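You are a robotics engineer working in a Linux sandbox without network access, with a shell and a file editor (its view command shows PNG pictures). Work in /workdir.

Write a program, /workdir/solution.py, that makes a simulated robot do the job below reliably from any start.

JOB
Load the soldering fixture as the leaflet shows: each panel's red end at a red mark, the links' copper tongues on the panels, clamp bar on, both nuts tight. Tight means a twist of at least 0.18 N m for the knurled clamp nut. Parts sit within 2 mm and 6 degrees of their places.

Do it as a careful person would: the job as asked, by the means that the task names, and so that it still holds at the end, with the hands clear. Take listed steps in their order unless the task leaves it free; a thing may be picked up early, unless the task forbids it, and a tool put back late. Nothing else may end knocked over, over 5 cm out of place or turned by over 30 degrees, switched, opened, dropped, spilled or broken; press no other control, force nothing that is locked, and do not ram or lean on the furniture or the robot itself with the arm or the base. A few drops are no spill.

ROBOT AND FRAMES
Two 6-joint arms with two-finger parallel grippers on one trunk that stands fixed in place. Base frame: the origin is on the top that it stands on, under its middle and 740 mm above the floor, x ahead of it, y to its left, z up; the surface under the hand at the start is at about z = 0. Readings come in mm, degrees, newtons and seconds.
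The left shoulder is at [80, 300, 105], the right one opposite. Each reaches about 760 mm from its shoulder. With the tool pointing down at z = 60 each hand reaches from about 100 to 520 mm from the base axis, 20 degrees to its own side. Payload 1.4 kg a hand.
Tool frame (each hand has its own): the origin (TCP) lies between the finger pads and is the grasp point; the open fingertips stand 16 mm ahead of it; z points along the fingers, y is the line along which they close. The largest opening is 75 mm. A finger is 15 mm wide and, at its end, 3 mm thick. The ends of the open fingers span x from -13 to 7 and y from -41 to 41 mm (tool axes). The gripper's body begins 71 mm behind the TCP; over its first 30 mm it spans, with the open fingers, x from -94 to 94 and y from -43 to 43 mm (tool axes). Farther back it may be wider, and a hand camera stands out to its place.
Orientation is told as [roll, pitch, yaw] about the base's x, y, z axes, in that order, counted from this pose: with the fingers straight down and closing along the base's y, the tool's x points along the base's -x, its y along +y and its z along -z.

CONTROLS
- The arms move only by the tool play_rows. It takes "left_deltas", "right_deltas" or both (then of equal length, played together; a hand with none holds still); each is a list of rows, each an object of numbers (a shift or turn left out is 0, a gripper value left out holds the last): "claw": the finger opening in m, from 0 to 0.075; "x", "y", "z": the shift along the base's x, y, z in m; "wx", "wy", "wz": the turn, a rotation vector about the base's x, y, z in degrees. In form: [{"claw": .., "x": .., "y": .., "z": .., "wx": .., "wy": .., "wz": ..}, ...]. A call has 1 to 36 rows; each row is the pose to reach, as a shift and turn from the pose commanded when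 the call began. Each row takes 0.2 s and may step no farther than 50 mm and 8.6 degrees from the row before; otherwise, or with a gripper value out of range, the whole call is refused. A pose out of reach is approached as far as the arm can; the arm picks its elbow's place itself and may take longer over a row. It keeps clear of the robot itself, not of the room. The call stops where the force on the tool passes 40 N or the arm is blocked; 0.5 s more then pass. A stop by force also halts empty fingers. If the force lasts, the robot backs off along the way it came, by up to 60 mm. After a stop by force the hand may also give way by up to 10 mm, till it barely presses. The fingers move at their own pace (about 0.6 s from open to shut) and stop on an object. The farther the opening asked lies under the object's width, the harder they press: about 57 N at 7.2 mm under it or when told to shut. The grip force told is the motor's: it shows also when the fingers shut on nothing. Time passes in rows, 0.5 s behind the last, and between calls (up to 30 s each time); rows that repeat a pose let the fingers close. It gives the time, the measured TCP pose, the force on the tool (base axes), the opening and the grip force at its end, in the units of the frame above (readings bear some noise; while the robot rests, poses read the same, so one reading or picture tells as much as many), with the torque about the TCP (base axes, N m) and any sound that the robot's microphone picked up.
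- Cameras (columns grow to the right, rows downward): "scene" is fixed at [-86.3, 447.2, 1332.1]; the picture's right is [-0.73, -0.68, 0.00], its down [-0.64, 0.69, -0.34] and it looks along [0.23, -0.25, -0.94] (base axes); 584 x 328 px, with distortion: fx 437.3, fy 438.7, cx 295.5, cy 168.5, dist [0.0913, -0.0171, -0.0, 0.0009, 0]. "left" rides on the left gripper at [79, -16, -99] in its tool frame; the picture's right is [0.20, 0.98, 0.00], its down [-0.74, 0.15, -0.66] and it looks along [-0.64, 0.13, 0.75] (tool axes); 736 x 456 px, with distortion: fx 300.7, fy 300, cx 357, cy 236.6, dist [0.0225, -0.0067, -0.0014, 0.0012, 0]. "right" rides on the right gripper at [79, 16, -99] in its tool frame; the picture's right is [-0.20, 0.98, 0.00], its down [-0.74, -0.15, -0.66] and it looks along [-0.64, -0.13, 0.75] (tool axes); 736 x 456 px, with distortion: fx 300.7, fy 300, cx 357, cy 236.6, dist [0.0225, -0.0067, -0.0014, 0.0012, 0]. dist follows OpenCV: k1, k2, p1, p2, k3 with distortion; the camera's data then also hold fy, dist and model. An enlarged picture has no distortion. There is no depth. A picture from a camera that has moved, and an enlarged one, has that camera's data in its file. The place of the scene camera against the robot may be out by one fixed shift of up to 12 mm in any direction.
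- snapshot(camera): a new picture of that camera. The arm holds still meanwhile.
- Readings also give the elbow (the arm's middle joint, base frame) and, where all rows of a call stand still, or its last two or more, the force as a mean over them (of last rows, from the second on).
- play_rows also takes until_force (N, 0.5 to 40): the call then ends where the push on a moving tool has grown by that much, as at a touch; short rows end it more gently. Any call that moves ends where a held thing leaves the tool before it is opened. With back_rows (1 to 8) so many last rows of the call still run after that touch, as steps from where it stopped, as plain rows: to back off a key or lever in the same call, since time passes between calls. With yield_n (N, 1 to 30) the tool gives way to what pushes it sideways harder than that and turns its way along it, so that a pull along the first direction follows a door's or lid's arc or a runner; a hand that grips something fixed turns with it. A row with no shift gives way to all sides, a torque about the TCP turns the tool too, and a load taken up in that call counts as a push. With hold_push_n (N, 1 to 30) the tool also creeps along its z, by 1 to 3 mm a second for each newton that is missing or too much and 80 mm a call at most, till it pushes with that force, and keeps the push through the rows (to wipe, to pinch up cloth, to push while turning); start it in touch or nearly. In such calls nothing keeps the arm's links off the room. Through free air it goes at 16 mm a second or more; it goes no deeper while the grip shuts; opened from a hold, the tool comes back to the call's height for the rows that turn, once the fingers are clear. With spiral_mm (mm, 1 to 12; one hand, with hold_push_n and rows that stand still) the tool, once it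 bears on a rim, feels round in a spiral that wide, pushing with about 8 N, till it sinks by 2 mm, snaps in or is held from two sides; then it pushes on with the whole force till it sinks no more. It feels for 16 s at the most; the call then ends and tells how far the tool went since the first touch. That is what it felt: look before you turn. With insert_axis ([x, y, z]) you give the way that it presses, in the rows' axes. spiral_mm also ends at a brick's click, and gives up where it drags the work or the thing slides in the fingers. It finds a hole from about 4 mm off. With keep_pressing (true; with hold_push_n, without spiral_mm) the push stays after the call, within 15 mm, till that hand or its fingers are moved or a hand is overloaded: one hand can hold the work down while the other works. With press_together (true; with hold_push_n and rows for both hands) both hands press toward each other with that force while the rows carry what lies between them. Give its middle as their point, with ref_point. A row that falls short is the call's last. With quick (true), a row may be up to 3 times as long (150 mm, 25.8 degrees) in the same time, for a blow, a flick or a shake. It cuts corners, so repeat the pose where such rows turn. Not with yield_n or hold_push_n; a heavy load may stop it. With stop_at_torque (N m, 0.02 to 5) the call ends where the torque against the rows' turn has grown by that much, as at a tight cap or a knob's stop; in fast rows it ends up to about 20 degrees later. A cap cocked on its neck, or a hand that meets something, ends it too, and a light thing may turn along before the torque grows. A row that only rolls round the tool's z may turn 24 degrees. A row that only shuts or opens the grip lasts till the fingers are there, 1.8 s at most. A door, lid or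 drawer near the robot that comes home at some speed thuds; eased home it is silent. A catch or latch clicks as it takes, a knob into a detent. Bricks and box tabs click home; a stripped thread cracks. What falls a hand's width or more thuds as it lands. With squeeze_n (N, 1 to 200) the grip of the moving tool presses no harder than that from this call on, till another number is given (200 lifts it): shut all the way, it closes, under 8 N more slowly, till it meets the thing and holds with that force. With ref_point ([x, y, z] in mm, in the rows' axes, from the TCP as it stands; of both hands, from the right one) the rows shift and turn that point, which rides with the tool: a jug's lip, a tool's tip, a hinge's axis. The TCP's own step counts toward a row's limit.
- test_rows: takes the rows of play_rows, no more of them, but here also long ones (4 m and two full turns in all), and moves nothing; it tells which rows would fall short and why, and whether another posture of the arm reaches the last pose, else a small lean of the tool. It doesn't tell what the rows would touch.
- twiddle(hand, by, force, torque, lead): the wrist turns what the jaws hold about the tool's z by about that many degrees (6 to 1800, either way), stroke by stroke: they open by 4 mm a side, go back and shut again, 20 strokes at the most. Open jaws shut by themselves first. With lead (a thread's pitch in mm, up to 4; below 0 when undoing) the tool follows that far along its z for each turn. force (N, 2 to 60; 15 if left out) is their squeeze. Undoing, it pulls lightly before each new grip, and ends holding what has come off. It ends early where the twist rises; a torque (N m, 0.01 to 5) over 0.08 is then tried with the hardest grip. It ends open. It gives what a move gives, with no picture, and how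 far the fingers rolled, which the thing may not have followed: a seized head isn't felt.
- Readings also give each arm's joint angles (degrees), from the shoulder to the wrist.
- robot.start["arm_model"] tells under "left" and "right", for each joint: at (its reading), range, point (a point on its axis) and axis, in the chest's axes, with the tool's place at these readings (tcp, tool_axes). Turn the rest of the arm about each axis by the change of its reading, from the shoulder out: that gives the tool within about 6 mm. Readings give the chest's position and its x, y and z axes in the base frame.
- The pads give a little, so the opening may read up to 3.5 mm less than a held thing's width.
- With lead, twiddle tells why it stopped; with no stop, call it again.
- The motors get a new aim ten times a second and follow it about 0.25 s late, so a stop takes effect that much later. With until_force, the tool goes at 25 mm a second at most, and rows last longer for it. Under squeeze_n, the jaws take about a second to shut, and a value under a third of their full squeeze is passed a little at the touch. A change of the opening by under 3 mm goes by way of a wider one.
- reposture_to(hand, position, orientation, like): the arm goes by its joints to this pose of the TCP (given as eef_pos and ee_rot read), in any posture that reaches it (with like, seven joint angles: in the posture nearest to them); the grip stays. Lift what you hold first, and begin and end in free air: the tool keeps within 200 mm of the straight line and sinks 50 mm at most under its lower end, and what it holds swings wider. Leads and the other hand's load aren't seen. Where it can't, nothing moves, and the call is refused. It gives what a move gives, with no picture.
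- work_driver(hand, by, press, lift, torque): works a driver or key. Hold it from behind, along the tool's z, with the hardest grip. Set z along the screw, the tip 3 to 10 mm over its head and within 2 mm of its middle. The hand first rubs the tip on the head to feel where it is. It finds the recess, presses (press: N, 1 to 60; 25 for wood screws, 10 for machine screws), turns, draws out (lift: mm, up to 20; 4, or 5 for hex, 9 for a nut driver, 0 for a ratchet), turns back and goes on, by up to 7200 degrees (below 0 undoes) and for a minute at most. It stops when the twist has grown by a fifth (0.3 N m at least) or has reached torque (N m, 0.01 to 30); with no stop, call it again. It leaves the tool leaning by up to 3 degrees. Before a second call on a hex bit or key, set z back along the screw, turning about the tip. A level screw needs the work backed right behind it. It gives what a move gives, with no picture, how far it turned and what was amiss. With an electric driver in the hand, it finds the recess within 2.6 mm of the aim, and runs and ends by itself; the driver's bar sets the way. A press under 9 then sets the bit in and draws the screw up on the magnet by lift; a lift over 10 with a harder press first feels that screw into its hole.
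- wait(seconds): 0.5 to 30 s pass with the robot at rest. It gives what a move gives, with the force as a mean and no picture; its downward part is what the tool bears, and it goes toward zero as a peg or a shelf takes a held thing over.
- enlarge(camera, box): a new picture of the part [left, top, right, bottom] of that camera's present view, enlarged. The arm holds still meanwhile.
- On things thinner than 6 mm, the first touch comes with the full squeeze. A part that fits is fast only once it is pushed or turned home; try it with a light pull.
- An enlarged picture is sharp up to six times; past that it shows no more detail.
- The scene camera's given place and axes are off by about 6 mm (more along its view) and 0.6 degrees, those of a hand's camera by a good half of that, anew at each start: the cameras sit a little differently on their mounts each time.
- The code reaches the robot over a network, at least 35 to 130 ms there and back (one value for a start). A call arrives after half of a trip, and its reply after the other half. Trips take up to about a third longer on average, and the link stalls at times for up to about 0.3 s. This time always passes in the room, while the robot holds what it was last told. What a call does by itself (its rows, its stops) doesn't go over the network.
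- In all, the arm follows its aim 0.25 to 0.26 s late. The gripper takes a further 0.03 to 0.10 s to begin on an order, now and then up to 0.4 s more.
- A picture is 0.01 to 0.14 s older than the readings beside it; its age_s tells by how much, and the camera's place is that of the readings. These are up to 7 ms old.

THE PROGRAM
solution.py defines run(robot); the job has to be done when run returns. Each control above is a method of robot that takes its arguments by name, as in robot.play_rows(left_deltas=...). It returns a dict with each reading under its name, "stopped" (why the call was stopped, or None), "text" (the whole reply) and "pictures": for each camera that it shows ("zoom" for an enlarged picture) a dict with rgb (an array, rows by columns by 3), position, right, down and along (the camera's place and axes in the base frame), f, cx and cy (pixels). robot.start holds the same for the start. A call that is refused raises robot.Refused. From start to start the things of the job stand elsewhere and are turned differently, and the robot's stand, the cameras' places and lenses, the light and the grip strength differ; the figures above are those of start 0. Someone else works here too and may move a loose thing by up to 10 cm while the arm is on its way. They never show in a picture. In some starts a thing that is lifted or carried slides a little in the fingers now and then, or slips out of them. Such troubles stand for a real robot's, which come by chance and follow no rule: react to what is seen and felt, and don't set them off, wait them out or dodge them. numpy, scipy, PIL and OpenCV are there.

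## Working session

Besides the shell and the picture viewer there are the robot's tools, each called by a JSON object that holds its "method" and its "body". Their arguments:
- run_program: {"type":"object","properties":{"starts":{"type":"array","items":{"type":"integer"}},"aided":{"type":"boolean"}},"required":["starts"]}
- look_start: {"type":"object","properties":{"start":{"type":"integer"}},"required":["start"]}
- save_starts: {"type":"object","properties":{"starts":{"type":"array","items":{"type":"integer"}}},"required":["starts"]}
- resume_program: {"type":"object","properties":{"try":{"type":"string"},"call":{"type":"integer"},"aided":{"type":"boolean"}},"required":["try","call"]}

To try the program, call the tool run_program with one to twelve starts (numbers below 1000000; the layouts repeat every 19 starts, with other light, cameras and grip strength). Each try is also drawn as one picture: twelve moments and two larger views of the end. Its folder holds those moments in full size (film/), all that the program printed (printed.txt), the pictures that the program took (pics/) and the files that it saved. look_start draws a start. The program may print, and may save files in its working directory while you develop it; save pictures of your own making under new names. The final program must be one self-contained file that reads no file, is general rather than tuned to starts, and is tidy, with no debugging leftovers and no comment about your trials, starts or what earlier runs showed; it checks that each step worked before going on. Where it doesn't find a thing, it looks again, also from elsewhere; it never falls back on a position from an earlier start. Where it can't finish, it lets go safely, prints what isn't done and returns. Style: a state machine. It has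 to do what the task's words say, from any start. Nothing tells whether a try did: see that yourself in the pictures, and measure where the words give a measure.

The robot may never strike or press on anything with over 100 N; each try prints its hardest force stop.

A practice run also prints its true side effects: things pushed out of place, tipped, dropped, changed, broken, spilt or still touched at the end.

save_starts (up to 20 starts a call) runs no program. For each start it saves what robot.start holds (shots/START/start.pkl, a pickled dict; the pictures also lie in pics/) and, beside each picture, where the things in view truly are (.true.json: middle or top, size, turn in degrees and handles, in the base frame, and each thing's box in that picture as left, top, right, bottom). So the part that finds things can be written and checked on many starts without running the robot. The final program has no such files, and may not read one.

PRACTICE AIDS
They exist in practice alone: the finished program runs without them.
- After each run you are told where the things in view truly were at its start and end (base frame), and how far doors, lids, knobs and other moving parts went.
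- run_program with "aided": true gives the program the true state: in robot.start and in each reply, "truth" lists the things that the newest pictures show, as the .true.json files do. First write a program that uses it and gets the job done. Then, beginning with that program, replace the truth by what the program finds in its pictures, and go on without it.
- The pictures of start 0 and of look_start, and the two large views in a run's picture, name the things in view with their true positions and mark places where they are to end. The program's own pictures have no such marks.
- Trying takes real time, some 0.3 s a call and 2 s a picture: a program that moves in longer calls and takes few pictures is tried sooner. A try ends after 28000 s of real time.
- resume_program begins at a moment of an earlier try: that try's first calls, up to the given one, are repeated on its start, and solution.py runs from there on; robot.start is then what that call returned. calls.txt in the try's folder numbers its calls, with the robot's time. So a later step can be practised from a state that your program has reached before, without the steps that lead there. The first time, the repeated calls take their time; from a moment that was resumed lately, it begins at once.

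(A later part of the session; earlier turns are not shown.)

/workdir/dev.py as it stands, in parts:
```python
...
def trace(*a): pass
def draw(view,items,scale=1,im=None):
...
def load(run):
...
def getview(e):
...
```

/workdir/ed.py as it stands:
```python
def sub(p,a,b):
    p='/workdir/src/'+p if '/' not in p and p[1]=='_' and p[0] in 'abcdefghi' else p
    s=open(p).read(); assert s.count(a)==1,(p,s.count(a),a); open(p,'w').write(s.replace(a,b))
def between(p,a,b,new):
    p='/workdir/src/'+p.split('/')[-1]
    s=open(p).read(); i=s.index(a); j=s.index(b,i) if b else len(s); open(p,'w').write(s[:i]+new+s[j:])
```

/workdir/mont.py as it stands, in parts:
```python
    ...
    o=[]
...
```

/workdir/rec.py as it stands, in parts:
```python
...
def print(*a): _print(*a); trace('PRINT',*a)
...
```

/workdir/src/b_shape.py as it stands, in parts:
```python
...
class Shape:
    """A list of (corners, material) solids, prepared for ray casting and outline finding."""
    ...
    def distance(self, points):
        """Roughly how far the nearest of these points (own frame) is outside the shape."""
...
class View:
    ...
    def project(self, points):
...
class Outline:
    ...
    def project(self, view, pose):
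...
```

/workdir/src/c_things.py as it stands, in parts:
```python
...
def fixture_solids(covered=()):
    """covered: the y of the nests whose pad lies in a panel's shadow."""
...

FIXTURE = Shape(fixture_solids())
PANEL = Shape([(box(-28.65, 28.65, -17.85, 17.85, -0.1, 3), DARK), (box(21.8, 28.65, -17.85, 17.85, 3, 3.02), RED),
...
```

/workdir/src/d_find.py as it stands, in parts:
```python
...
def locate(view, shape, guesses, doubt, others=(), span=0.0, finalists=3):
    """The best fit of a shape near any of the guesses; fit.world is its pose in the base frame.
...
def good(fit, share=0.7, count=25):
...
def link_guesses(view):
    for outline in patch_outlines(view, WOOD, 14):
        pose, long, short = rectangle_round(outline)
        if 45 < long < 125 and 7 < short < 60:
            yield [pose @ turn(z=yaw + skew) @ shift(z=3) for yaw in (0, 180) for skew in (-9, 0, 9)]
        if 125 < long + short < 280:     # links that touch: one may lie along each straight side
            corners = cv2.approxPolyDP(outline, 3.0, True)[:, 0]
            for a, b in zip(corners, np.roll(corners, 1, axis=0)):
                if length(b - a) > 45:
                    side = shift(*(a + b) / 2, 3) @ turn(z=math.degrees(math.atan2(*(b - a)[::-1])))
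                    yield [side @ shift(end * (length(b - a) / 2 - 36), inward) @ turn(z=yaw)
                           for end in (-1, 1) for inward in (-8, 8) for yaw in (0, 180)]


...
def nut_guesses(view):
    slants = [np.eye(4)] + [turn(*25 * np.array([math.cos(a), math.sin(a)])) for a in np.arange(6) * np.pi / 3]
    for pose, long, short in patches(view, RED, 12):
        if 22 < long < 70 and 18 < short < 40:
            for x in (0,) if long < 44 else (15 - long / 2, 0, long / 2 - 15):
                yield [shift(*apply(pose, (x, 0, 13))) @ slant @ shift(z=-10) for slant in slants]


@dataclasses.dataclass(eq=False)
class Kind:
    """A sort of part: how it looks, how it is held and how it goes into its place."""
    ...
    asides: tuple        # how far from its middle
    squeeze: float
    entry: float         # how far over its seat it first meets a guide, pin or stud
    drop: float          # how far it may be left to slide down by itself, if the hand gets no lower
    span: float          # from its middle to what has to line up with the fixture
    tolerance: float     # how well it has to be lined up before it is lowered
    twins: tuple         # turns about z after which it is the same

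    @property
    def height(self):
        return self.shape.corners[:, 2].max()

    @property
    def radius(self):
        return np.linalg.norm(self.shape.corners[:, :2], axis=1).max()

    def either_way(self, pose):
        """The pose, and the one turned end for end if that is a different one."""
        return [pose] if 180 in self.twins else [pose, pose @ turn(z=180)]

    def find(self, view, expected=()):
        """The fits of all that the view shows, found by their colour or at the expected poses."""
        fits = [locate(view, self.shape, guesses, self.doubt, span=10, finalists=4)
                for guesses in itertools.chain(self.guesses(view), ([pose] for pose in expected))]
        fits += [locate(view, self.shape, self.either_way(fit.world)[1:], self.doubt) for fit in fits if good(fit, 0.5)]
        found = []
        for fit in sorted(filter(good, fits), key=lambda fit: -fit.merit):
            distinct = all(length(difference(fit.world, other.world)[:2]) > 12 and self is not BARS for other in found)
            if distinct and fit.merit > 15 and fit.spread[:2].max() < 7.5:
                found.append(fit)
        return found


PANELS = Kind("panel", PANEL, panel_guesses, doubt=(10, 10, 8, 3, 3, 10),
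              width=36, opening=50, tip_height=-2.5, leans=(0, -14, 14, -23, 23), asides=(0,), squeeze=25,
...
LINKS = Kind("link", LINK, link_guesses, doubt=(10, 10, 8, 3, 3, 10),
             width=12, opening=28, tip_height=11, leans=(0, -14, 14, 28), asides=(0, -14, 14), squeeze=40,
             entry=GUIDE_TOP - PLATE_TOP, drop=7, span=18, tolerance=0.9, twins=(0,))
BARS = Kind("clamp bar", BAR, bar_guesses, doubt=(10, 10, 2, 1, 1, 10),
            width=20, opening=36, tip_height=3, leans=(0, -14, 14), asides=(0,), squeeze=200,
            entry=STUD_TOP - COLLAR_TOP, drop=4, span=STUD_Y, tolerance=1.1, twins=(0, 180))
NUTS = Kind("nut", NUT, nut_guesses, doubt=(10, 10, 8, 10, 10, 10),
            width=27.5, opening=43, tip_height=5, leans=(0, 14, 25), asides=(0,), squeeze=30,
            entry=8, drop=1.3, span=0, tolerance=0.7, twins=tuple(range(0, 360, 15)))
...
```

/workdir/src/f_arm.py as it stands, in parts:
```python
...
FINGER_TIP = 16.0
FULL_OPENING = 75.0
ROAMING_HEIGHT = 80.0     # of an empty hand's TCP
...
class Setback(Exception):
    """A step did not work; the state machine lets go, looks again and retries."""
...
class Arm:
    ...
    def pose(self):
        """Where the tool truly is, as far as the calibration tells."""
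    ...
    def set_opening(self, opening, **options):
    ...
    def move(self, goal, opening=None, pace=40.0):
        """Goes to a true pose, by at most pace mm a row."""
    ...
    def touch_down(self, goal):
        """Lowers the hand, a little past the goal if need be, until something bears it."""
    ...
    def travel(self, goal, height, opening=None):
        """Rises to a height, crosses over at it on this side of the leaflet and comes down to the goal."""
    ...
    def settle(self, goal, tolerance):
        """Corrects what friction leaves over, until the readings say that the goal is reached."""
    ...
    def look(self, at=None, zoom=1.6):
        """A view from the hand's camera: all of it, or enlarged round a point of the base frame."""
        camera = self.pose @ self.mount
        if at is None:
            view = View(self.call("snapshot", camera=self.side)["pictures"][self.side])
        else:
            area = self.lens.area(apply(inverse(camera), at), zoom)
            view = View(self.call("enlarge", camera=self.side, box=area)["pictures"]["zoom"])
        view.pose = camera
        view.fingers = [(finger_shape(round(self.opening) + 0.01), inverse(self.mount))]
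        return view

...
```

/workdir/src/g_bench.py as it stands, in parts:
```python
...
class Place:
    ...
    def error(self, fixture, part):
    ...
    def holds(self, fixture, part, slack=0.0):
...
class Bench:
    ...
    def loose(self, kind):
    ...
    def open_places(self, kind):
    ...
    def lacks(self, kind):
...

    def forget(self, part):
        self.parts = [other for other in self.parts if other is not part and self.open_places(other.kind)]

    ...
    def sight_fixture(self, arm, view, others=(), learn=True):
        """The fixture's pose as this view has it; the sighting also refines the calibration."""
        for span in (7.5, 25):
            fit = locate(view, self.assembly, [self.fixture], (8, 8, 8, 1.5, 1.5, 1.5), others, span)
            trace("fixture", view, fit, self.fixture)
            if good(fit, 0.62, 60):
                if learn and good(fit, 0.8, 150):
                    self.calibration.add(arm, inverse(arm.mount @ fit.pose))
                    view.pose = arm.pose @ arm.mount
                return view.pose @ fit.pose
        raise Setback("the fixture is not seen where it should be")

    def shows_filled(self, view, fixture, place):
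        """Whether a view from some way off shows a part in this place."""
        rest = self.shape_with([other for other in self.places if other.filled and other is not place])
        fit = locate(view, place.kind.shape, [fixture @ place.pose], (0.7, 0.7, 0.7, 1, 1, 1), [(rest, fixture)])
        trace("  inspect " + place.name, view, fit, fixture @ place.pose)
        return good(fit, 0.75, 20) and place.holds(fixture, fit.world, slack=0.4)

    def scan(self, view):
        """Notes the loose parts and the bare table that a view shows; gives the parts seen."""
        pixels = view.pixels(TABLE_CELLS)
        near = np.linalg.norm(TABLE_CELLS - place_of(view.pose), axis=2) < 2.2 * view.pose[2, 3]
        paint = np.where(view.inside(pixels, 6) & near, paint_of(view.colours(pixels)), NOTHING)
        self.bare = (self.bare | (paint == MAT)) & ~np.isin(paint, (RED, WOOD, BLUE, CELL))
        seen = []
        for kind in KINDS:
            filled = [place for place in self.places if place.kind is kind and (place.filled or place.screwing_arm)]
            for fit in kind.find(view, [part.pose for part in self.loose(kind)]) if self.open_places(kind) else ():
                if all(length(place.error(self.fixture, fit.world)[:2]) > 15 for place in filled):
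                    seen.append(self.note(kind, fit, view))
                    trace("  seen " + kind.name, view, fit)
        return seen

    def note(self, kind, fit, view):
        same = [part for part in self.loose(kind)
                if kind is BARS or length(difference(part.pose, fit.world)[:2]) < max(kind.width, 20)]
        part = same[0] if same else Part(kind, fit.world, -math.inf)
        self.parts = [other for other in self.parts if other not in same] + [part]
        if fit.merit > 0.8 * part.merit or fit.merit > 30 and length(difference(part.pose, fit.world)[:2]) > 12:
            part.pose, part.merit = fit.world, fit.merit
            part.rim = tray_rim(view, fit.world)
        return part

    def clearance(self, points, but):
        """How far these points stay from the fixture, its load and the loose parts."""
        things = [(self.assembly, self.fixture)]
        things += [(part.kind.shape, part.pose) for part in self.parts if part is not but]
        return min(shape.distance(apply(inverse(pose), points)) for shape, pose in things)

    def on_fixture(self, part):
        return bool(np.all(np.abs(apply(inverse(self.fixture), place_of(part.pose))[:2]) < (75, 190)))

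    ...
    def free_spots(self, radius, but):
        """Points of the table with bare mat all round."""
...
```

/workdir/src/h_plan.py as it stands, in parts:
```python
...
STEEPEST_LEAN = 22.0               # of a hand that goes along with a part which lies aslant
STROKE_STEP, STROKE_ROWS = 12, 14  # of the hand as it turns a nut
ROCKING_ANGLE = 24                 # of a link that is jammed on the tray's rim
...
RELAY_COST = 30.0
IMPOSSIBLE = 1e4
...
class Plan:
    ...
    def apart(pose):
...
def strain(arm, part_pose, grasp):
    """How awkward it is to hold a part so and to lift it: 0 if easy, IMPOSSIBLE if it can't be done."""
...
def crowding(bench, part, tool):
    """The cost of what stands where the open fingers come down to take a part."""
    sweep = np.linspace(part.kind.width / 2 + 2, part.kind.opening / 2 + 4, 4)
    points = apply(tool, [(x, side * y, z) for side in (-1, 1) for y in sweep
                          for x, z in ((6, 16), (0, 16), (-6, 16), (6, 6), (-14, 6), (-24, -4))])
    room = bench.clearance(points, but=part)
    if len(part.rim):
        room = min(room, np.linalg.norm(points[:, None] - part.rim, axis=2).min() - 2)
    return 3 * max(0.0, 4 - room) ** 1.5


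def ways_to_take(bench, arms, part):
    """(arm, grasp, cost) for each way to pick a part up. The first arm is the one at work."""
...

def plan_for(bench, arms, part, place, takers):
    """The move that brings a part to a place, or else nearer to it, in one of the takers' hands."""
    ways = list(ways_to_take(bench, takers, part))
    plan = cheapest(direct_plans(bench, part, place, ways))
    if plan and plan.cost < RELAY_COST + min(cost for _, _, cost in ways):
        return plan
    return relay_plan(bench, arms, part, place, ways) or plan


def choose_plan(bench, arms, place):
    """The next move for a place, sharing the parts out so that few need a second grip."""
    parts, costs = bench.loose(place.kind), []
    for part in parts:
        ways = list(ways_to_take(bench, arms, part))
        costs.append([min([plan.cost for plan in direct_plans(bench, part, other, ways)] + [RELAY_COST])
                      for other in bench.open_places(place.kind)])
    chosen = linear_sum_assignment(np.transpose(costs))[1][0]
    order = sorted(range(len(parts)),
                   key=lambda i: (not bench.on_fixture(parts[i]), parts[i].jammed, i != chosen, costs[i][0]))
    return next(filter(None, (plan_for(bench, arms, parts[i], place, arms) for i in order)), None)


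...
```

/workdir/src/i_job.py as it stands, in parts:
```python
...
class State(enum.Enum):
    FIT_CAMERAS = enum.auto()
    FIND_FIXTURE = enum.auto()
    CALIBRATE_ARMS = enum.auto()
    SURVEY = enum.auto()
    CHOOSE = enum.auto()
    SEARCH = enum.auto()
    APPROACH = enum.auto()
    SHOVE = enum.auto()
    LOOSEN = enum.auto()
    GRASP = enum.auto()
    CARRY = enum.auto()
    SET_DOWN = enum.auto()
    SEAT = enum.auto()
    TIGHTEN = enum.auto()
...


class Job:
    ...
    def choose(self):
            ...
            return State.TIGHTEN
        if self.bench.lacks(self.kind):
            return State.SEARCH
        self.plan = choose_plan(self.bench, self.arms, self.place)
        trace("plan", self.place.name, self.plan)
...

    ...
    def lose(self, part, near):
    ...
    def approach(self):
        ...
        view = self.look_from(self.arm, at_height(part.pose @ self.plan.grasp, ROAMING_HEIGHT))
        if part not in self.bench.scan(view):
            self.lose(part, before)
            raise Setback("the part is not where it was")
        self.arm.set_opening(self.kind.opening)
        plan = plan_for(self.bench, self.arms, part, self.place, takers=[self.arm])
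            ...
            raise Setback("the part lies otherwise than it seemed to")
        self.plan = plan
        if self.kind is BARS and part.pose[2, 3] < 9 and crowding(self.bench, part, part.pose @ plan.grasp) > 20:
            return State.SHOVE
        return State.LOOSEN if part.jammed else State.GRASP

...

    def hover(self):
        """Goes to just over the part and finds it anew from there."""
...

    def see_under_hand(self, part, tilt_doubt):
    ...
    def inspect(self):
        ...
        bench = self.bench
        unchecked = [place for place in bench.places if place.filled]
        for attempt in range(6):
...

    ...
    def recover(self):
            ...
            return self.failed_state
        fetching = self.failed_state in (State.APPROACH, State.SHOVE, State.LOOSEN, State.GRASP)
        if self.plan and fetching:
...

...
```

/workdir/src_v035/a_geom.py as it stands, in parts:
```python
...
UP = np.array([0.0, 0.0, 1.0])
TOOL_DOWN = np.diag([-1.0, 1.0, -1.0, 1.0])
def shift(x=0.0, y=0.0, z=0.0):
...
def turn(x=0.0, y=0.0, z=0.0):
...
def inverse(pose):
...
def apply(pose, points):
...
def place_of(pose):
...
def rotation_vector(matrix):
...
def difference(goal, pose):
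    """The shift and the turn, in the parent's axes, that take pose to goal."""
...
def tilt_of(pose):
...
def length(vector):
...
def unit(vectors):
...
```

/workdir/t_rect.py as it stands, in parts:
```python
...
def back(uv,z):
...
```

View /workdir/view/m.png

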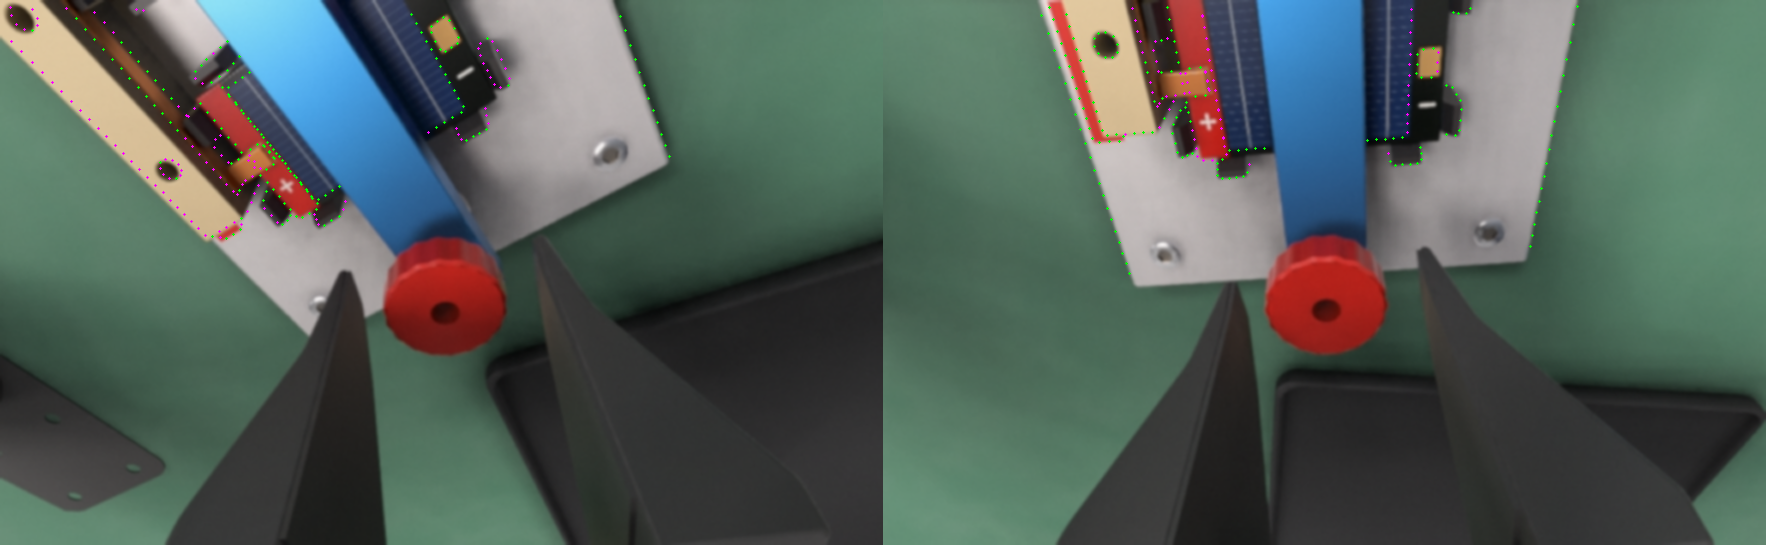

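```bash
cd /workdir && cp -r src src_bak_053 && python3 - <<'P'
from ed import *
# inspection
sub('src/g_bench.py','if good(fit, 0.62, 60):','if good(fit, 0.62 if span < 10 else 0.5, 60):')
sub('src/g_bench.py','return good(fit, 0.75, 20) and place.holds(fixture, fit.world, slack=0.4)','return good(fit, 0.5 if place.kind is BARS else 0.68, 20) and place.holds(fixture, fit.world, slack=0.4)')
sub('src/g_bench.py','''    def forget(self, part):''','''    def pinned(self, place):
        """Whether a later part lies on this place's part, so that it cannot have left."""
        later = [other for other in self.places[self.places.index(place):] if other.filled and other.kind is not place.kind]
        return place.kind is not LINKS and any(other.kind is not LINKS or abs(other.pose[1, 3] - place.pose[1, 3]) < 40
                                               for other in later)

    def forget(self, part):''')
sub('src/i_job.py','unchecked = [place for place in bench.places if place.filled]','unchecked = [place for place in bench.places if place.filled and not bench.pinned(place)]')
# duplicates
sub('src/g_bench.py','''                    trace("  seen " + kind.name, view, fit)
        return seen
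''','''                    trace("  seen " + kind.name, view, fit)
        # A part that fails to show right beside one that does is the same one, misjudged from afar.
        self.parts = [part for part in self.parts if part in seen or not any(
            other.kind is part.kind and length(difference(other.pose, part.pose)[:2]) < 45 for other in seen)]
        return seen
''')
sub('src/i_job.py','''        if self.bench.lacks(self.kind):
            return State.SEARCH
''','''        if self.bench.lacks(self.kind) and self.last_seen is not None or not self.bench.loose(self.kind):
            return State.SEARCH
''')
sub('src/i_job.py','''        if self.bench.lacks(self.kind):
            print(f"A {self.kind.name} was not found.")''','''        if not self.bench.loose(self.kind):
            print(f"A {self.kind.name} was not found.")''')
sub('src/i_job.py','''        if part not in self.bench.scan(view):
            self.lose(part, before)
            raise Setback("the part is not where it was")
''','''        gaps = {seen: length(place_of(seen.pose) - before) for seen in self.bench.scan(view) if seen.kind is self.kind}
        if min(gaps.values(), default=math.inf) > (150 if self.kind is BARS else 45):
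            self.lose(part, before)
            raise Setback("the part is not where it was")
        part = min(gaps, key=gaps.get)
''')
sub('src/i_job.py','''        self.plan = plan
        if self.kind is BARS''','''        self.plan = plan
        if self.kind.has_fallen(part.pose):
            return State.STAND_UP
        if self.kind is BARS''')
sub('src/i_job.py','''    SHOVE = enum.auto()
''','''    SHOVE = enum.auto()
    STAND_UP = enum.auto()
''')
sub('src/i_job.py','(State.APPROACH, State.SHOVE, State.LOOSEN, State.GRASP)','(State.APPROACH, State.SHOVE, State.STAND_UP, State.LOOSEN, State.GRASP)')
sub('src/i_job.py','''    def hover(self):''','''    def straddle(self, opening):
        """Brings the fingers down on both sides of a fallen part, which may be almost as long as they are apart."""
        arm, part, grasp = self.arm, self.plan.part, self.plan.grasp
        arm.travel(shift(z=26) @ part.pose @ grasp, ROAMING_HEIGHT, opening)
        for attempt in range(12):
            self.see_under_hand(part, tilt_doubt=5)
            grip = part.pose @ grasp
            trace("straddle", apply(inverse(grip), place_of(arm.pose)))
            if abs(apply(inverse(grip), place_of(arm.pose))[1]) < 0.6 + 0.1 * attempt + (FULL_OPENING - opening) / 10:
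                arm.settle(grip, 1.5)
                trace("  down", difference(arm.pose, grip), arm.force)
                if arm.pose[2, 3] < grip[2, 3] + 4:
                    return
            arm.move(shift(z=21) @ grip, pace=6)
        raise Setback("the fingers do not get round the fallen part")

    def stand_up(self):
        """Takes a fallen part at both ends of the axis that it has tipped about, and turns it back."""
        arm, plan = self.arm, self.plan
        width = 2 * self.kind.shape.corners[:, 0].max()
        opening = min(width + 16, FULL_OPENING)
        self.straddle(opening)
        arm.set_opening(0, squeeze_n=self.kind.squeeze)
        trace("closed", arm.opening)
        if abs(arm.opening - width) > 4:
            raise Setback("the fingers did not close on the fallen part")
        arm.travel(shift(z=10) @ plan.goal @ plan.grasp, ROAMING_HEIGHT + 5)
        arm.touch_down(plan.goal @ plan.grasp)
        trace("stood", difference(arm.pose, plan.goal @ plan.grasp), arm.force)
        arm.set_opening(opening)
        arm.move(shift(z=30) @ arm.pose, pace=10)
        plan.part.pose, plan.part.merit, plan.part.rim = plan.goal, 0.0, ()
        self.place.setbacks += 0.5
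        return State.CHOOSE

    def hover(self):''')
# guesses
sub('src/d_find.py','''            yield [pose @ turn(z=yaw + skew) @ shift(z=3) for yaw in (0, 180) for skew in (-9, 0, 9)]
''','''            yield [pose @ turn(z=yaw + skew) @ shift(z=3) for yaw in (0, 180) for skew in (-9, 0, 9)]
            for roll, height in ((90, 9), (-47, 15), (-137, 15), (180, 14)):
                yield [pose @ turn(z=yaw) @ shift(z=height) @ turn(x=roll) @ shift(z=-11) for yaw in (0, 180)]
''')
sub('src/d_find.py','''                yield [shift(*apply(pose, (x, 0, 13))) @ slant @ shift(z=-10) for slant in slants]
''','''                yield [shift(*apply(pose, (x, 0, 13))) @ slant @ shift(z=-10) for slant in slants]
        if 22 < long < 44 and 7 < short < 40:
            yield [pose @ shift(z=7) @ turn(x=180) @ shift(z=-10)]
            yield [pose @ shift(z=16) @ turn(z=yaw) @ turn(x=90) @ shift(z=-10) for yaw in range(0, 360, 30)]
''')
sub('src/d_find.py','''    def either_way(self, pose):''','''    def has_fallen(self, pose):
        return tilt_of(pose) > {LINKS: 30, NUTS: 45}.get(self, 180)

    def either_way(self, pose):''')
sub('src/d_find.py','key=lambda fit: -fit.merit):','key=lambda fit: 6 * self.has_fallen(fit.world) - fit.merit):')
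# planning
sub('src/h_plan.py','''    room = bench.clearance(points, but=part)
    if len(part.rim):
        room = min(room, np.linalg.norm(points[:, None] - part.rim, axis=2).min() - 2)
    return 3 * max(0.0, 4 - room) ** 1.5
''','''    return 3 * max(0.0, 4 - bench.clearance(points, but=part)) ** 1.5
''')
sub('src/g_bench.py','''        """How far these points stay from the fixture, its load and the loose parts."""''','''        """How far these points stay from the fixture, its load, the other loose parts and the tray's rim."""''')
sub('src/g_bench.py','''        return min(shape.distance(apply(inverse(pose), points)) for shape, pose in things)
''','''        to_rim = np.linalg.norm(points[:, None] - but.rim, axis=2).min() - 2 if len(but.rim) else math.inf
        return min(to_rim, *(shape.distance(apply(inverse(pose), points)) for shape, pose in things))
''')
sub('src/h_plan.py','''def plan_for(bench''','''def tipping_frames(kind, pose):
    """Frames in a fallen part's middle, with z up and y an axis about which it turns back upright."""
    axes = [np.cross(pose[:3, 2], UP)]
    if kind is LINKS:
        axes = [pose[:3, 0] * math.copysign(1, axes[0] @ pose[:3, 0])]
    elif tilt_of(pose) > 160:
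        axes = [turn(z=yaw)[:3, 0] for yaw in range(0, 360, 45)]
    for axis in map(unit, axes):
        across = unit(np.cross(axis, UP))
        attitude = rotation_vector(np.column_stack([across, axis, np.cross(across, axis)]))
        yield shift(*apply(pose, (0, 0, 11))) @ turn(*attitude)


def standing_plan(bench, arms, part):
    """A move that turns a fallen part toward upright; failing that, one to a spot where that can be done."""
    corners, lean = part.kind.shape.corners, min(tilt_of(part.pose) / 2, TURNING_LEAN)
    depth = np.clip(apply(part.pose, (0, 0, 11))[2] - apply(part.pose, corners)[:, 2].min() - 4, 1.5, 5)
    spots = sorted(bench.free_spots(50, but=part), key=lambda spot: length(spot - place_of(part.pose)))

    def is_easy(arm, pose, grasp):
        return strain(arm, pose, grasp) < 8 and bench.clearance(apply(pose @ grasp, HAND_OUTLINE), part) > 2

    for turning, arm, frame, flip in itertools.product((True, False), arms, tipping_frames(part.kind, part.pose), (0, 180)):
        lying = inverse(frame) @ part.pose
        leaning, upright = (inverse(lying) @ turn(y=-angle) @ turn(z=flip) @ shift(z=FINGER_TIP - depth) @ TOOL_DOWN
                            for angle in (lean, 0))
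        grasp, lying = (leaning, turn(y=2 * lean) @ lying) if turning else (upright, lying)
        if is_easy(arm, part.pose, grasp) if turning else strain(arm, part.pose, grasp) < IMPOSSIBLE:
            for spot, yaw in itertools.product(spots, range(0, 360, 30)):
                goal = shift(*spot - UP * apply(lying, corners)[:, 2].min()) @ turn(z=yaw) @ lying
                if is_easy(arm, goal, leaning) and is_easy(arm, goal, grasp):
                    return Plan(arm, part, grasp, goal, False, RELAY_COST)
    return None


def plan_for(bench''')
sub('src/h_plan.py','''    ways = list(ways_to_take(bench, takers, part))
    plan =''','''    if part.kind.has_fallen(part.pose):
        return standing_plan(bench, takers, part)
    ways = list(ways_to_take(bench, takers, part))
    plan =''')
sub('src/h_plan.py','''        ways = list(ways_to_take(bench, arms, part))
        costs''','''        ways = [] if part.kind.has_fallen(part.pose) else list(ways_to_take(bench, arms, part))
        costs''')
sub('src/h_plan.py','''STROKE_STEP, STROKE_ROWS =''','''TURNING_LEAN = 37.0                # either way, of a hand that stands a fallen part up
STROKE_STEP, STROKE_ROWS =''')
sub('src/c_things.py','''FIXTURE = Shape(fixture_solids())''','''HAND_OUTLINE = np.array([(x, y, z) for y in (-60, -40, -20, 0, 20, 40, 60) for z in range(6, -100, -10)
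                         for x in ((7, z - 20) if z > -45 else (94 if z < -70 else 7, max(z - 20, -94)))])
FIXTURE = Shape(fixture_solids())''')
P
cat > t_fall.py <<'P'
from dev import *
import collections
cnt=collections.Counter();t0=time.time();nv=0
for run in sys.argv[1:]:
    st,log=load(run)
    for i,e in enumerate(log):
        if e[0]!='snapshot' or not e[1] or (i<20 and len(log)>200): continue
        v=getview(e)
        if e[4]: v.pose=e[4][-1][3]
        nv+=1
        for kind,nm in ((LINKS,'link'),(NUTS,'nut')):
            T=[t for t in v.truth if nm in t['name']]
            for f in kind.find(v):
                c=apply(f.world,(0,0,10));t=min(T,key=lambda t:length(np.subtract(t['centre'],c)[:2]),default=None)
                d=length(np.subtract(t['centre'],c)[:2]) if t else 999
                ok=d<45 and abs(t['tilt']-tilt_of(f.world))<20
                cnt[nm,t is not None and d<45 and t['tilt']>42,ok]+=1
                if not ok or t['tilt']>42: print(run,i,nm,'OK ' if ok else 'BAD',c.round(),'tilt %d true %d d%d sh%.2f n%d m%d'%(tilt_of(f.world),t['tilt'] if t else -1,d,f.share,f.count,f.merit))
print(cnt,(time.time()-t0)/nv)
P
python3 t_fall.py 047_start25 053_start49 053_start61 053_start41 | tail -70
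```

```text
053_start49 326 link BAD [ 173. -450.   30.] tilt 46 true 0 d18 sh0.82 n59 m27
053_start49 328 link OK  [ 241. -573.   21.] tilt 88 true 90 d7 sh1.00 n73 m72
053_start49 328 link BAD [ 243. -574.   21.] tilt 137 true 90 d5 sh0.85 n62 m39
053_start49 330 link OK  [ 242. -576.   18.] tilt 88 true 90 d4 sh1.00 n74 m73
053_start49 330 link BAD [ 244. -576.   20.] tilt 137 true 90 d2 sh0.96 n74 m67
053_start49 332 nut BAD [ 318. -410.   13.] tilt 98 true 20 d1 sh0.97 n36 m32
053_start49 334 link OK  [ 242. -576.   18.] tilt 90 true 90 d4 sh1.00 n73 m72
053_start49 334 link BAD [ 245. -577.   16.] tilt 136 true 90 d1 sh0.93 n68 m57
053_start49 336 nut BAD [ 209. -307.   15.] tilt 89 true 20 d152 sh0.97 n35 m32
053_start49 336 nut BAD [ 290. -242.   15.] tilt 76 true 20 d172 sh0.97 n34 m29
053_start49 336 nut BAD [ 237. -298.   14.] tilt 88 true 20 d140 sh0.89 n34 m25
053_start49 339 link OK  [ 243. -575.   23.] tilt 89 true 90 d3 sh1.00 n69 m68
053_start49 339 link BAD [ 245. -578.   15.] tilt 136 true 90 d1 sh0.91 n64 m51
053_start49 341 link OK  [ 240. -579.   17.] tilt 89 true 90 d5 sh0.96 n69 m62
053_start49 341 link BAD [ 237. -579.   24.] tilt 138 true 90 d9 sh0.92 n66 m49
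053_start49 345 nut BAD [ 450. -408.   11.] tilt 93 true 0 d1 sh1.00 n31 m30
053_start49 349 link OK  [ 243. -577.   18.] tilt 88 true 90 d3 sh0.99 n74 m71
053_start49 349 link BAD [ 244. -578.   20.] tilt 137 true 90 d2 sh0.95 n72 m63
053_start49 351 nut BAD [209. -75.  14.] tilt 87 true 20 d354 sh0.97 n35 m32
053_start49 353 link OK  [ 241. -578.   14.] tilt 90 true 90 d5 sh0.96 n68 m61
053_start49 353 link BAD [ 166. -441.   12.] tilt 137 true 0 d14 sh0.78 n39 m15
053_start49 357 link OK  [ 243. -576.   14.] tilt 89 true 90 d4 sh0.97 n31 m28
053_start49 357 link BAD [ 244. -574.   16.] tilt 136 true 90 d4 sh0.91 n30 m23
053_start49 359 link BAD [ 316. -100.   11.] tilt 179 true 0 d20 sh0.78 n52 m21
053_start49 359 nut BAD [208. -75.  13.] tilt 82 true 20 d354 sh0.94 n32 m27
053_start49 361 link BAD [ 172. -449.   -4.] tilt 135 true 0 d17 sh0.97 n59 m47
053_start49 361 link BAD [ 128. -550.   34.] tilt 129 true 0 d3 sh0.80 n69 m21
053_start49 363 nut BAD [ 451. -407.   11.] tilt 92 true 0 d0 sh1.00 n31 m30
053_start49 373 nut BAD [238. -81.  14.] tilt 88 true 20 d340 sh0.97 n34 m31
053_start49 377 link OK  [ 245. -576.   23.] tilt 89 true 90 d2 sh1.00 n69 m68
053_start49 377 link BAD [ 246. -578.   16.] tilt 136 true 90 d0 sh0.87 n61 m42
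053_start49 379 nut BAD [ 211. -186.   20.] tilt 79 true 20 d250 sh1.00 n35 m33
053_start49 379 nut BAD [ 289. -139.    9.] tilt 92 true 20 d274 sh1.00 n28 m27
053_start49 381 link OK  [ 244. -577.   15.] tilt 93 true 90 d2 sh1.00 n71 m70
053_start49 381 link BAD [ 132. -552.   15.] tilt 136 true 0 d1 sh0.85 n60 m37
053_start49 381 link BAD [ 155. -449.   14.] tilt 135 true 0 d1 sh0.83 n52 m29
053_start49 389 nut BAD [242. -79.  12.] tilt 104 true 20 d342 sh0.90 n27 m18
053_start49 395 link OK  [ 237. -583.    3.] tilt 90 true 90 d9 sh0.86 n107 m69
053_start49 395 link BAD [ 240. -580.    2.] tilt 48 true 90 d6 sh0.89 n62 m44
053_start49 395 link BAD [ 171. -450.   29.] tilt 46 true 0 d17 sh0.76 n55 m16
053_start49 398 link BAD [315. -96.  18.] tilt 89 true 0 d20 sh0.84 n54 m33
053_start49 400 link BAD [ 317. -101.   14.] tilt 90 true 0 d20 sh0.76 n77 m27
053_start49 400 nut BAD [208. -76.  16.] tilt 82 true 20 d354 sh0.94 n34 m29
053_start49 403 link OK  [ 240. -577.   15.] tilt 89 true 90 d6 sh0.95 n69 m60
053_start49 403 link BAD [ 235. -577.   21.] tilt 134 true 90 d10 sh0.96 n55 m48
053_start49 415 link OK  [ 241. -577.   19.] tilt 88 true 90 d5 sh1.00 n74 m73
053_start49 415 link BAD [ 243. -578.   20.] tilt 137 true 90 d3 sh0.96 n74 m67
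053_start49 419 link OK  [ 246. -574.   18.] tilt 88 true 90 d4 sh0.99 n69 m66
053_start49 419 link BAD [ 149. -453.    4.] tilt 135 true 0 d6 sh0.85 n35 m20
053_start49 422 nut BAD [ 314. -249.   14.] tilt 75 true 20 d162 sh0.97 n36 m31
053_start49 422 nut BAD [ 237. -181.   13.] tilt 91 true 20 d245 sh0.97 n33 m30
053_start61 23 link BAD [ 207. -332.   24.] tilt 178 true 0 d12 sh0.97 n35 m29
053_start61 25 link BAD [ 210. -340.   24.] tilt 175 true 0 d5 sh0.94 n79 m65
053_start61 260 link BAD [ 206. -337.    7.] tilt 178 true 0 d10 sh0.89 n49 m35
053_start61 289 link BAD [ 292. -447.   22.] tilt 176 true 0 d10 sh0.91 n60 m45
053_start61 289 nut BAD [ 403. -399.   10.] tilt 148 true 36 d6 sh1.00 n31 m20
053_start61 370 link BAD [310. -20.  14.] tilt 137 true 0 d13 sh0.78 n54 m23
053_start61 420 nut BAD [ 401. -398.    9.] tilt 152 true 36 d4 sh1.00 n34 m25
053_start41 27 nut BAD [ 366. -433.   10.] tilt 88 true 0 d1 sh1.00 n25 m24
053_start41 222 nut BAD [ 242. -304.    9.] tilt 104 true 0 d178 sh0.96 n27 m22
053_start41 264 link BAD [ 290. -452.   21.] tilt 87 true 0 d11 sh0.81 n34 m17
053_start41 267 link BAD [ 291. -452.   20.] tilt 87 true 0 d10 sh0.81 n35 m18
053_start41 271 link BAD [ 302. -463.   19.] tilt 46 true 0 d7 sh0.84 n58 m35
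053_start41 273 nut BAD [ 237. -308.   13.] tilt 88 true 0 d179 sh0.93 n28 m23
053_start41 273 nut BAD [ 314. -250.   14.] tilt 68 true 0 d189 sh0.97 n28 m20
053_start41 275 link BAD [ 306. -465.    6.] tilt 135 true 0 d11 sh0.83 n52 m28
053_start41 275 nut BAD [ 208. -309.   14.] tilt 95 true 0 d199 sh0.90 n27 m20
053_start41 275 nut BAD [ 239. -184.   14.] tilt 76 true 0 d279 sh0.90 n28 m19
053_start41 488 nut BAD [ 358. -523.   16.] tilt 98 true 0 d3 sh1.00 n40 m38
Counter({('link', False, True): 107, ('nut', False, True): 73, ('nut', False, False): 26, ('link', False, False): 24, ('link', True, True): 22, ('link', True, False): 19}) 0.8917953586578369
```

```bash
cd /workdir && python3 - <<'P'
from ed import *
between('src/d_find.py','    def find(self, view, expected=()):','PANELS = Kind(','''    def gap(self, pose, other):
        """How far apart the middles of two such parts are, seen from above."""
        return length((apply(pose, self.middle) - apply(other, self.middle))[:2])

    def find(self, view, expected=()):
        """The fits of all that the view shows, found by their colour or at the expected poses."""
        fits = [locate(view, self.shape, guesses, self.doubt, span=10, finalists=4)
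                for guesses in itertools.chain(self.guesses(view), ([pose] for pose in expected))]
        fits += [locate(view, self.shape, self.either_way(fit.world)[1:], self.doubt) for fit in fits if good(fit, 0.5)]
        fits = [fit for fit in filter(good, fits) if fit.merit > 15]
        upright = [fit for fit in fits if not self.has_fallen(fit.world)]
        found = []
        for fit in sorted(fits, key=lambda fit: -fit.merit):
            rival = max([0.8] + [other.share for other in upright if self.gap(fit.world, other.world) < 20])
            distinct = all(self.gap(fit.world, other.world) > 12 and self is not BARS for other in found)
            if distinct and fit.spread[:2].max() < 7.5 and (fit in upright or good(fit, rival + 0.07, 36)):
                found.append(fit)
        return found


''')
sub('src/d_find.py','''    @property
    def radius(self):''','''    @property
    def middle(self):
        return self.shape.solids[0][0].mean(axis=0)

    @property
    def radius(self):''')
sub('src/g_bench.py','length(difference(other.pose, part.pose)[:2]) < 45','part.kind.gap(other.pose, part.pose) < 45')
sub('src/g_bench.py','''        same = [part for part in self.loose(kind)
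                if kind is BARS or length(difference(part.pose, fit.world)[:2]) < max(kind.width, 20)]''','''        same = [part for part in self.loose(kind) if kind is BARS or kind.gap(part.pose, fit.world) < max(kind.width, 20)]''')
sub('src/g_bench.py','length(difference(part.pose, fit.world)[:2]) > 12','kind.gap(part.pose, fit.world) > 12')
sub('src/h_plan.py','shift(*apply(pose, (0, 0, 11)))','shift(*apply(pose, kind.middle))')
sub('src/h_plan.py','apply(part.pose, (0, 0, 11))[2]','apply(part.pose, part.kind.middle)[2]')
P
sed -i "s/if not ok or t\['tilt'\]>42: print/if not ok: print/" t_fall.py
python3 t_fall.py 047_start25 053_start49 053_start61 053_start41 053_start39 053_start57 053_start54| tail -50
```

```text
053_start49 294 link BAD [ 227. -577.   31.] tilt 46 true 90 d19 sh0.94 n60 m45
053_start49 326 link BAD [ 237. -580.    0.] tilt 136 true 90 d8 sh0.89 n64 m44
053_start49 395 link BAD [ 238. -581.    2.] tilt 136 true 90 d8 sh0.90 n63 m46
053_start49 422 nut BAD [ 314. -249.   14.] tilt 75 true 20 d162 sh0.97 n36 m31
053_start61 25 link BAD [ 210. -340.   24.] tilt 175 true 0 d5 sh0.94 n79 m65
053_start61 260 link BAD [ 206. -337.    7.] tilt 178 true 0 d10 sh0.89 n49 m35
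053_start61 289 link BAD [ 292. -447.   22.] tilt 176 true 0 d10 sh0.91 n60 m45
053_start39 29 nut BAD [ 206. -188.   20.] tilt 81 true 0 d333 sh0.95 n37 m31
053_start39 241 link BAD [ 293. -612.   20.] tilt 178 true 0 d5 sh0.94 n62 m52
053_start39 696 nut BAD [ 290. -123.   12.] tilt 80 true 0 d95 sh0.97 n37 m33
053_start57 284 link BAD [ 289. -186.   19.] tilt 177 true 0 d5 sh0.91 n61 m47
053_start57 322 link BAD [ 313. -321.   20.] tilt 176 true 0 d6 sh0.98 n87 m81
Counter({('link', False, True): 193, ('nut', False, True): 107, ('link', True, True): 18, ('link', False, False): 6, ('link', True, False): 3, ('nut', False, False): 3}) 0.9729524804096595
```

```bash
cd /workdir && cat > t_a.py <<'P'
from dev import *
ims=[]
for run,n in (('047_start25',7),('047_start25',22),('053_start57',322),('053_start61',25),('053_start39',241),('053_start49',395)):
    e=load(run)[1][n];v=getview(e)
    if e[4]: v.pose=e[4][-1][3]
    fs=[f for f in LINKS.find(v) if tilt_of(f.world)>40]
    c=v.project(apply(fs[0].pose,LINKS.middle)) if fs else v.size/2
    im=draw(v,fs,3);x,y=np.clip((c*3).astype(int)-(270,225),0,np.array(im.shape[1::-1])-(540,450));ims.append(im[y:y+450,x:x+540])
    print(run,n,[(round(tilt_of(f.world)),round(f.share,2),f.count) for f in fs])
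cv2.imwrite('view/m.png',np.vstack([np.hstack(ims[:3]),np.hstack(ims[3:])]))
P
python3 t_a.py
```

```text
047_start25 7 []
047_start25 22 []
053_start57 322 [(177, np.float64(0.98), 87)]
053_start61 25 [(176, np.float64(0.94), 79)]
053_start39 241 [(179, np.float64(0.94), 62)]
053_start49 395 [(137, np.float64(0.9), 63)]
```

View /workdir/view/m.png

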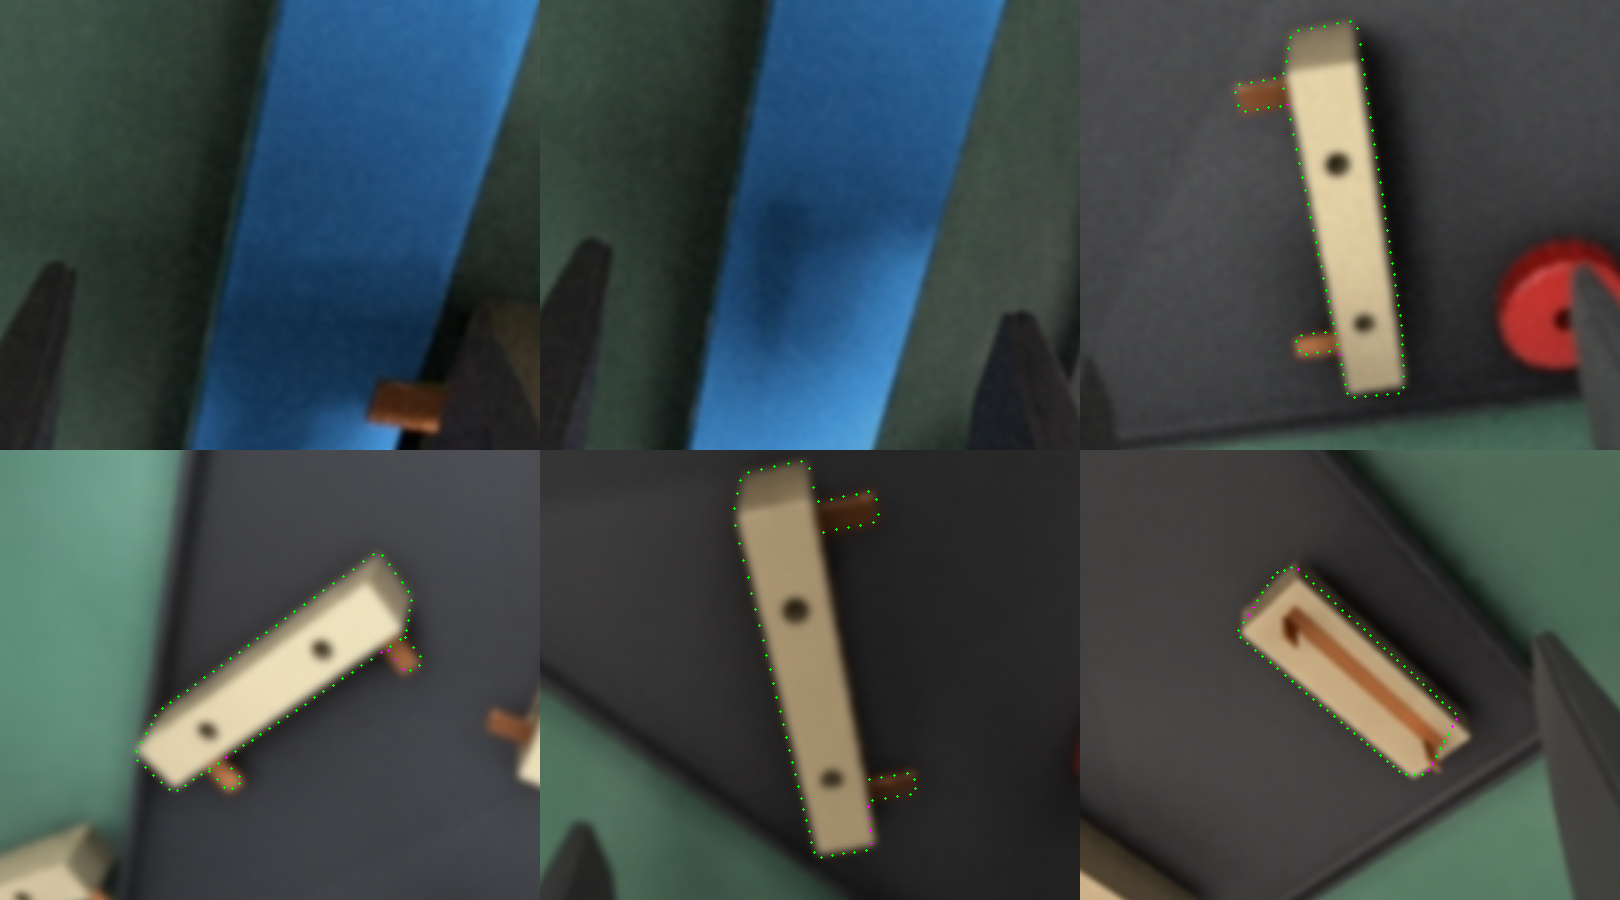

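```bash
cd /workdir && python3 - <<'P'
from ed import *
sub('src/d_find.py','''            yield [pose @ turn(z=yaw + skew) @ shift(z=3) for yaw in (0, 180) for skew in (-9, 0, 9)]
            for roll, height in ((90, 9), (-47, 15), (-137, 15), (180, 14)):
                yield [pose @ turn(z=yaw) @ shift(z=height) @ turn(x=roll) @ shift(z=-11) for yaw in (0, 180)]
''','''            for roll in (0, 90, -47, -137):     # upright, on its back, and either way on its tongues
                yield [pose @ turn(z=yaw + skew) @ shift(z=14) @ turn(x=roll) @ shift(z=-11)
                       for yaw in (0, 180) for skew in (-9, 0, 9)]
''')
sub('src/d_find.py','''    def find(self, view, expected=()):
        """The fits of all that the view shows, found by their colour or at the expected poses."""
        fits = [locate(view, self.shape, guesses, self.doubt, span=10, finalists=4)
                for guesses in itertools.chain(self.guesses(view), ([pose] for pose in expected))]
''','''    def find(self, view, expected, upset):
        """The fits of all that the view shows, found by their colour or at the expected poses.

        upset: whether one may have fallen over.
        """
        fits = [locate(view, self.shape, guesses, self.doubt, span=10, finalists=4)
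                for guesses in itertools.chain(self.guesses(view), ([pose] for pose in expected))
                if upset or not self.has_fallen(guesses[0])]
''')
sub('src/d_find.py','''        return [pose] if 180 in self.twins else [pose, pose @ turn(z=180)]''','''        middle = apply(pose, self.middle)
        return [pose] if 180 in self.twins else [pose, shift(*middle) @ turn(z=180) @ shift(*-middle) @ pose
                                                 if self.has_fallen(pose) else pose @ turn(z=180)]''')
sub('src/g_bench.py','''            for fit in kind.find(view, [part.pose for part in self.loose(kind)]) if self.open_places(kind) else ():
                if all(length(place.error(self.fixture, fit.world)[:2]) > 15 for place in filled):''','''            expected, places = [part.pose for part in self.loose(kind)], self.open_places(kind)
            upset = any(place.setbacks >= 1 for place in self.places if place.kind is kind)
            for fit in kind.find(view, expected, upset) if places else ():
                red_mark = kind is NUTS and 60 < tilt_of(fit.world) < 120 and self.on_fixture(fit.world)
                if not red_mark and all(kind.gap(self.fixture @ place.pose, fit.world) > 15 for place in filled):''')
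sub('src/g_bench.py','''    def on_fixture(self, part):
        return bool(np.all(np.abs(apply(inverse(self.fixture), place_of(part.pose))[:2]) < (75, 190)))''','''    def on_fixture(self, pose):
        return bool(np.all(np.abs(apply(inverse(self.fixture), place_of(pose))[:2]) < (75, 190)))''')
sub('src/h_plan.py','bench.on_fixture(parts[i])','bench.on_fixture(parts[i].pose)')
P
sed -i "s/kind.find(v)/kind.find(v,(),True)/" t_fall.py
python3 t_fall.py 047_start25 053_start49 053_start61 | tail -20
python3 -c "
import pickle
for r in ('053_start49','053_start64','053_start46','053_start59'):
    print(r,[(n,s[0][:2]) for n,s in pickle.load(open(f'runs/{r}/ck.pkl','rb')).items() if s[0] in ('CHOOSE','CARRY')][:30])"
```

```text
053_start49 211 link BAD [ 246. -577.   13.] tilt 137 true 90 d0 sh0.97 n61 m56
053_start49 292 link BAD [ 245. -579.   13.] tilt 136 true 90 d1 sh0.88 n53 m38
053_start49 294 link BAD [ 227. -577.   31.] tilt 46 true 90 d19 sh0.94 n60 m45
053_start49 326 link BAD [ 237. -580.   -1.] tilt 137 true 90 d9 sh0.93 n66 m50
053_start49 330 link BAD [ 244. -576.   20.] tilt 137 true 90 d2 sh0.96 n74 m67
053_start49 334 link BAD [ 245. -578.   15.] tilt 136 true 90 d1 sh0.93 n69 m58
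053_start49 339 link BAD [ 245. -578.   15.] tilt 136 true 90 d1 sh0.91 n64 m51
053_start49 341 link BAD [ 237. -579.   24.] tilt 139 true 90 d9 sh0.92 n66 m51
053_start49 349 link BAD [ 244. -578.   20.] tilt 137 true 90 d2 sh0.96 n73 m66
053_start49 377 link BAD [ 246. -578.   16.] tilt 136 true 90 d0 sh0.87 n62 m43
053_start49 381 link BAD [ 246. -577.   21.] tilt 132 true 90 d0 sh0.93 n63 m46
053_start49 415 link BAD [ 243. -578.   20.] tilt 137 true 90 d3 sh0.96 n74 m67
053_start49 422 nut BAD [ 314. -249.   14.] tilt 75 true 20 d162 sh0.97 n36 m31
Counter({('link', False, True): 78, ('nut', False, True): 52, ('link', True, False): 12, ('link', True, True): 4, ('nut', False, False): 1}) 0.848751101830993
053_start49 [(44, 'CH'), (69, 'CA'), (80, 'CH'), (93, 'CA'), (106, 'CH'), (116, 'CA'), (129, 'CH'), (138, 'CA'), (149, 'CH'), (161, 'CA'), (175, 'CH'), (212, 'CH'), (249, 'CA'), (262, 'CH'), (293, 'CH'), (295, 'CH'), (325, 'CH'), (354, 'CH'), (388, 'CH'), (423, 'CH'), (455, 'CH')]
053_start64 [(25, 'CH'), (39, 'CA'), (52, 'CH'), (75, 'CA'), (86, 'CH'), (100, 'CA'), (113, 'CH'), (122, 'CA'), (133, 'CH'), (141, 'CA'), (159, 'CH'), (181, 'CA'), (194, 'CH'), (217, 'CA'), (232, 'CH'), (254, 'CA'), (268, 'CH'), (312, 'CA'), (332, 'CH'), (339, 'CA'), (362, 'CH'), (375, 'CA'), (479, 'CH'), (487, 'CA'), (590, 'CH')]
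053_start46 [(32, 'CH'), (61, 'CA'), (72, 'CH'), (91, 'CA'), (102, 'CH'), (127, 'CA'), (138, 'CH'), (146, 'CA'), (157, 'CH'), (165, 'CA'), (179, 'CH'), (201, 'CA'), (218, 'CH'), (242, 'CA'), (259, 'CH'), (283, 'CA'), (297, 'CH'), (348, 'CA'), (369, 'CH'), (376, 'CA'), (414, 'CH'), (425, 'CA'), (522, 'CH'), (533, 'CA'), (630, 'CH')]
053_start59 [(47, 'CH'), (71, 'CA'), (86, 'CH'), (112, 'CA'), (129, 'CH'), (162, 'CA'), (173, 'CH'), (198, 'CA'), (209, 'CH'), (239, 'CA'), (255, 'CH'), (289, 'CA'), (302, 'CH'), (337, 'CA'), (353, 'CH'), (412, 'CA'), (428, 'CH'), (470, 'CA'), (487, 'CH'), (494, 'CA'), (538, 'CH'), (551, 'CA'), (646, 'CH'), (655, 'CA'), (758, 'CH')]
```

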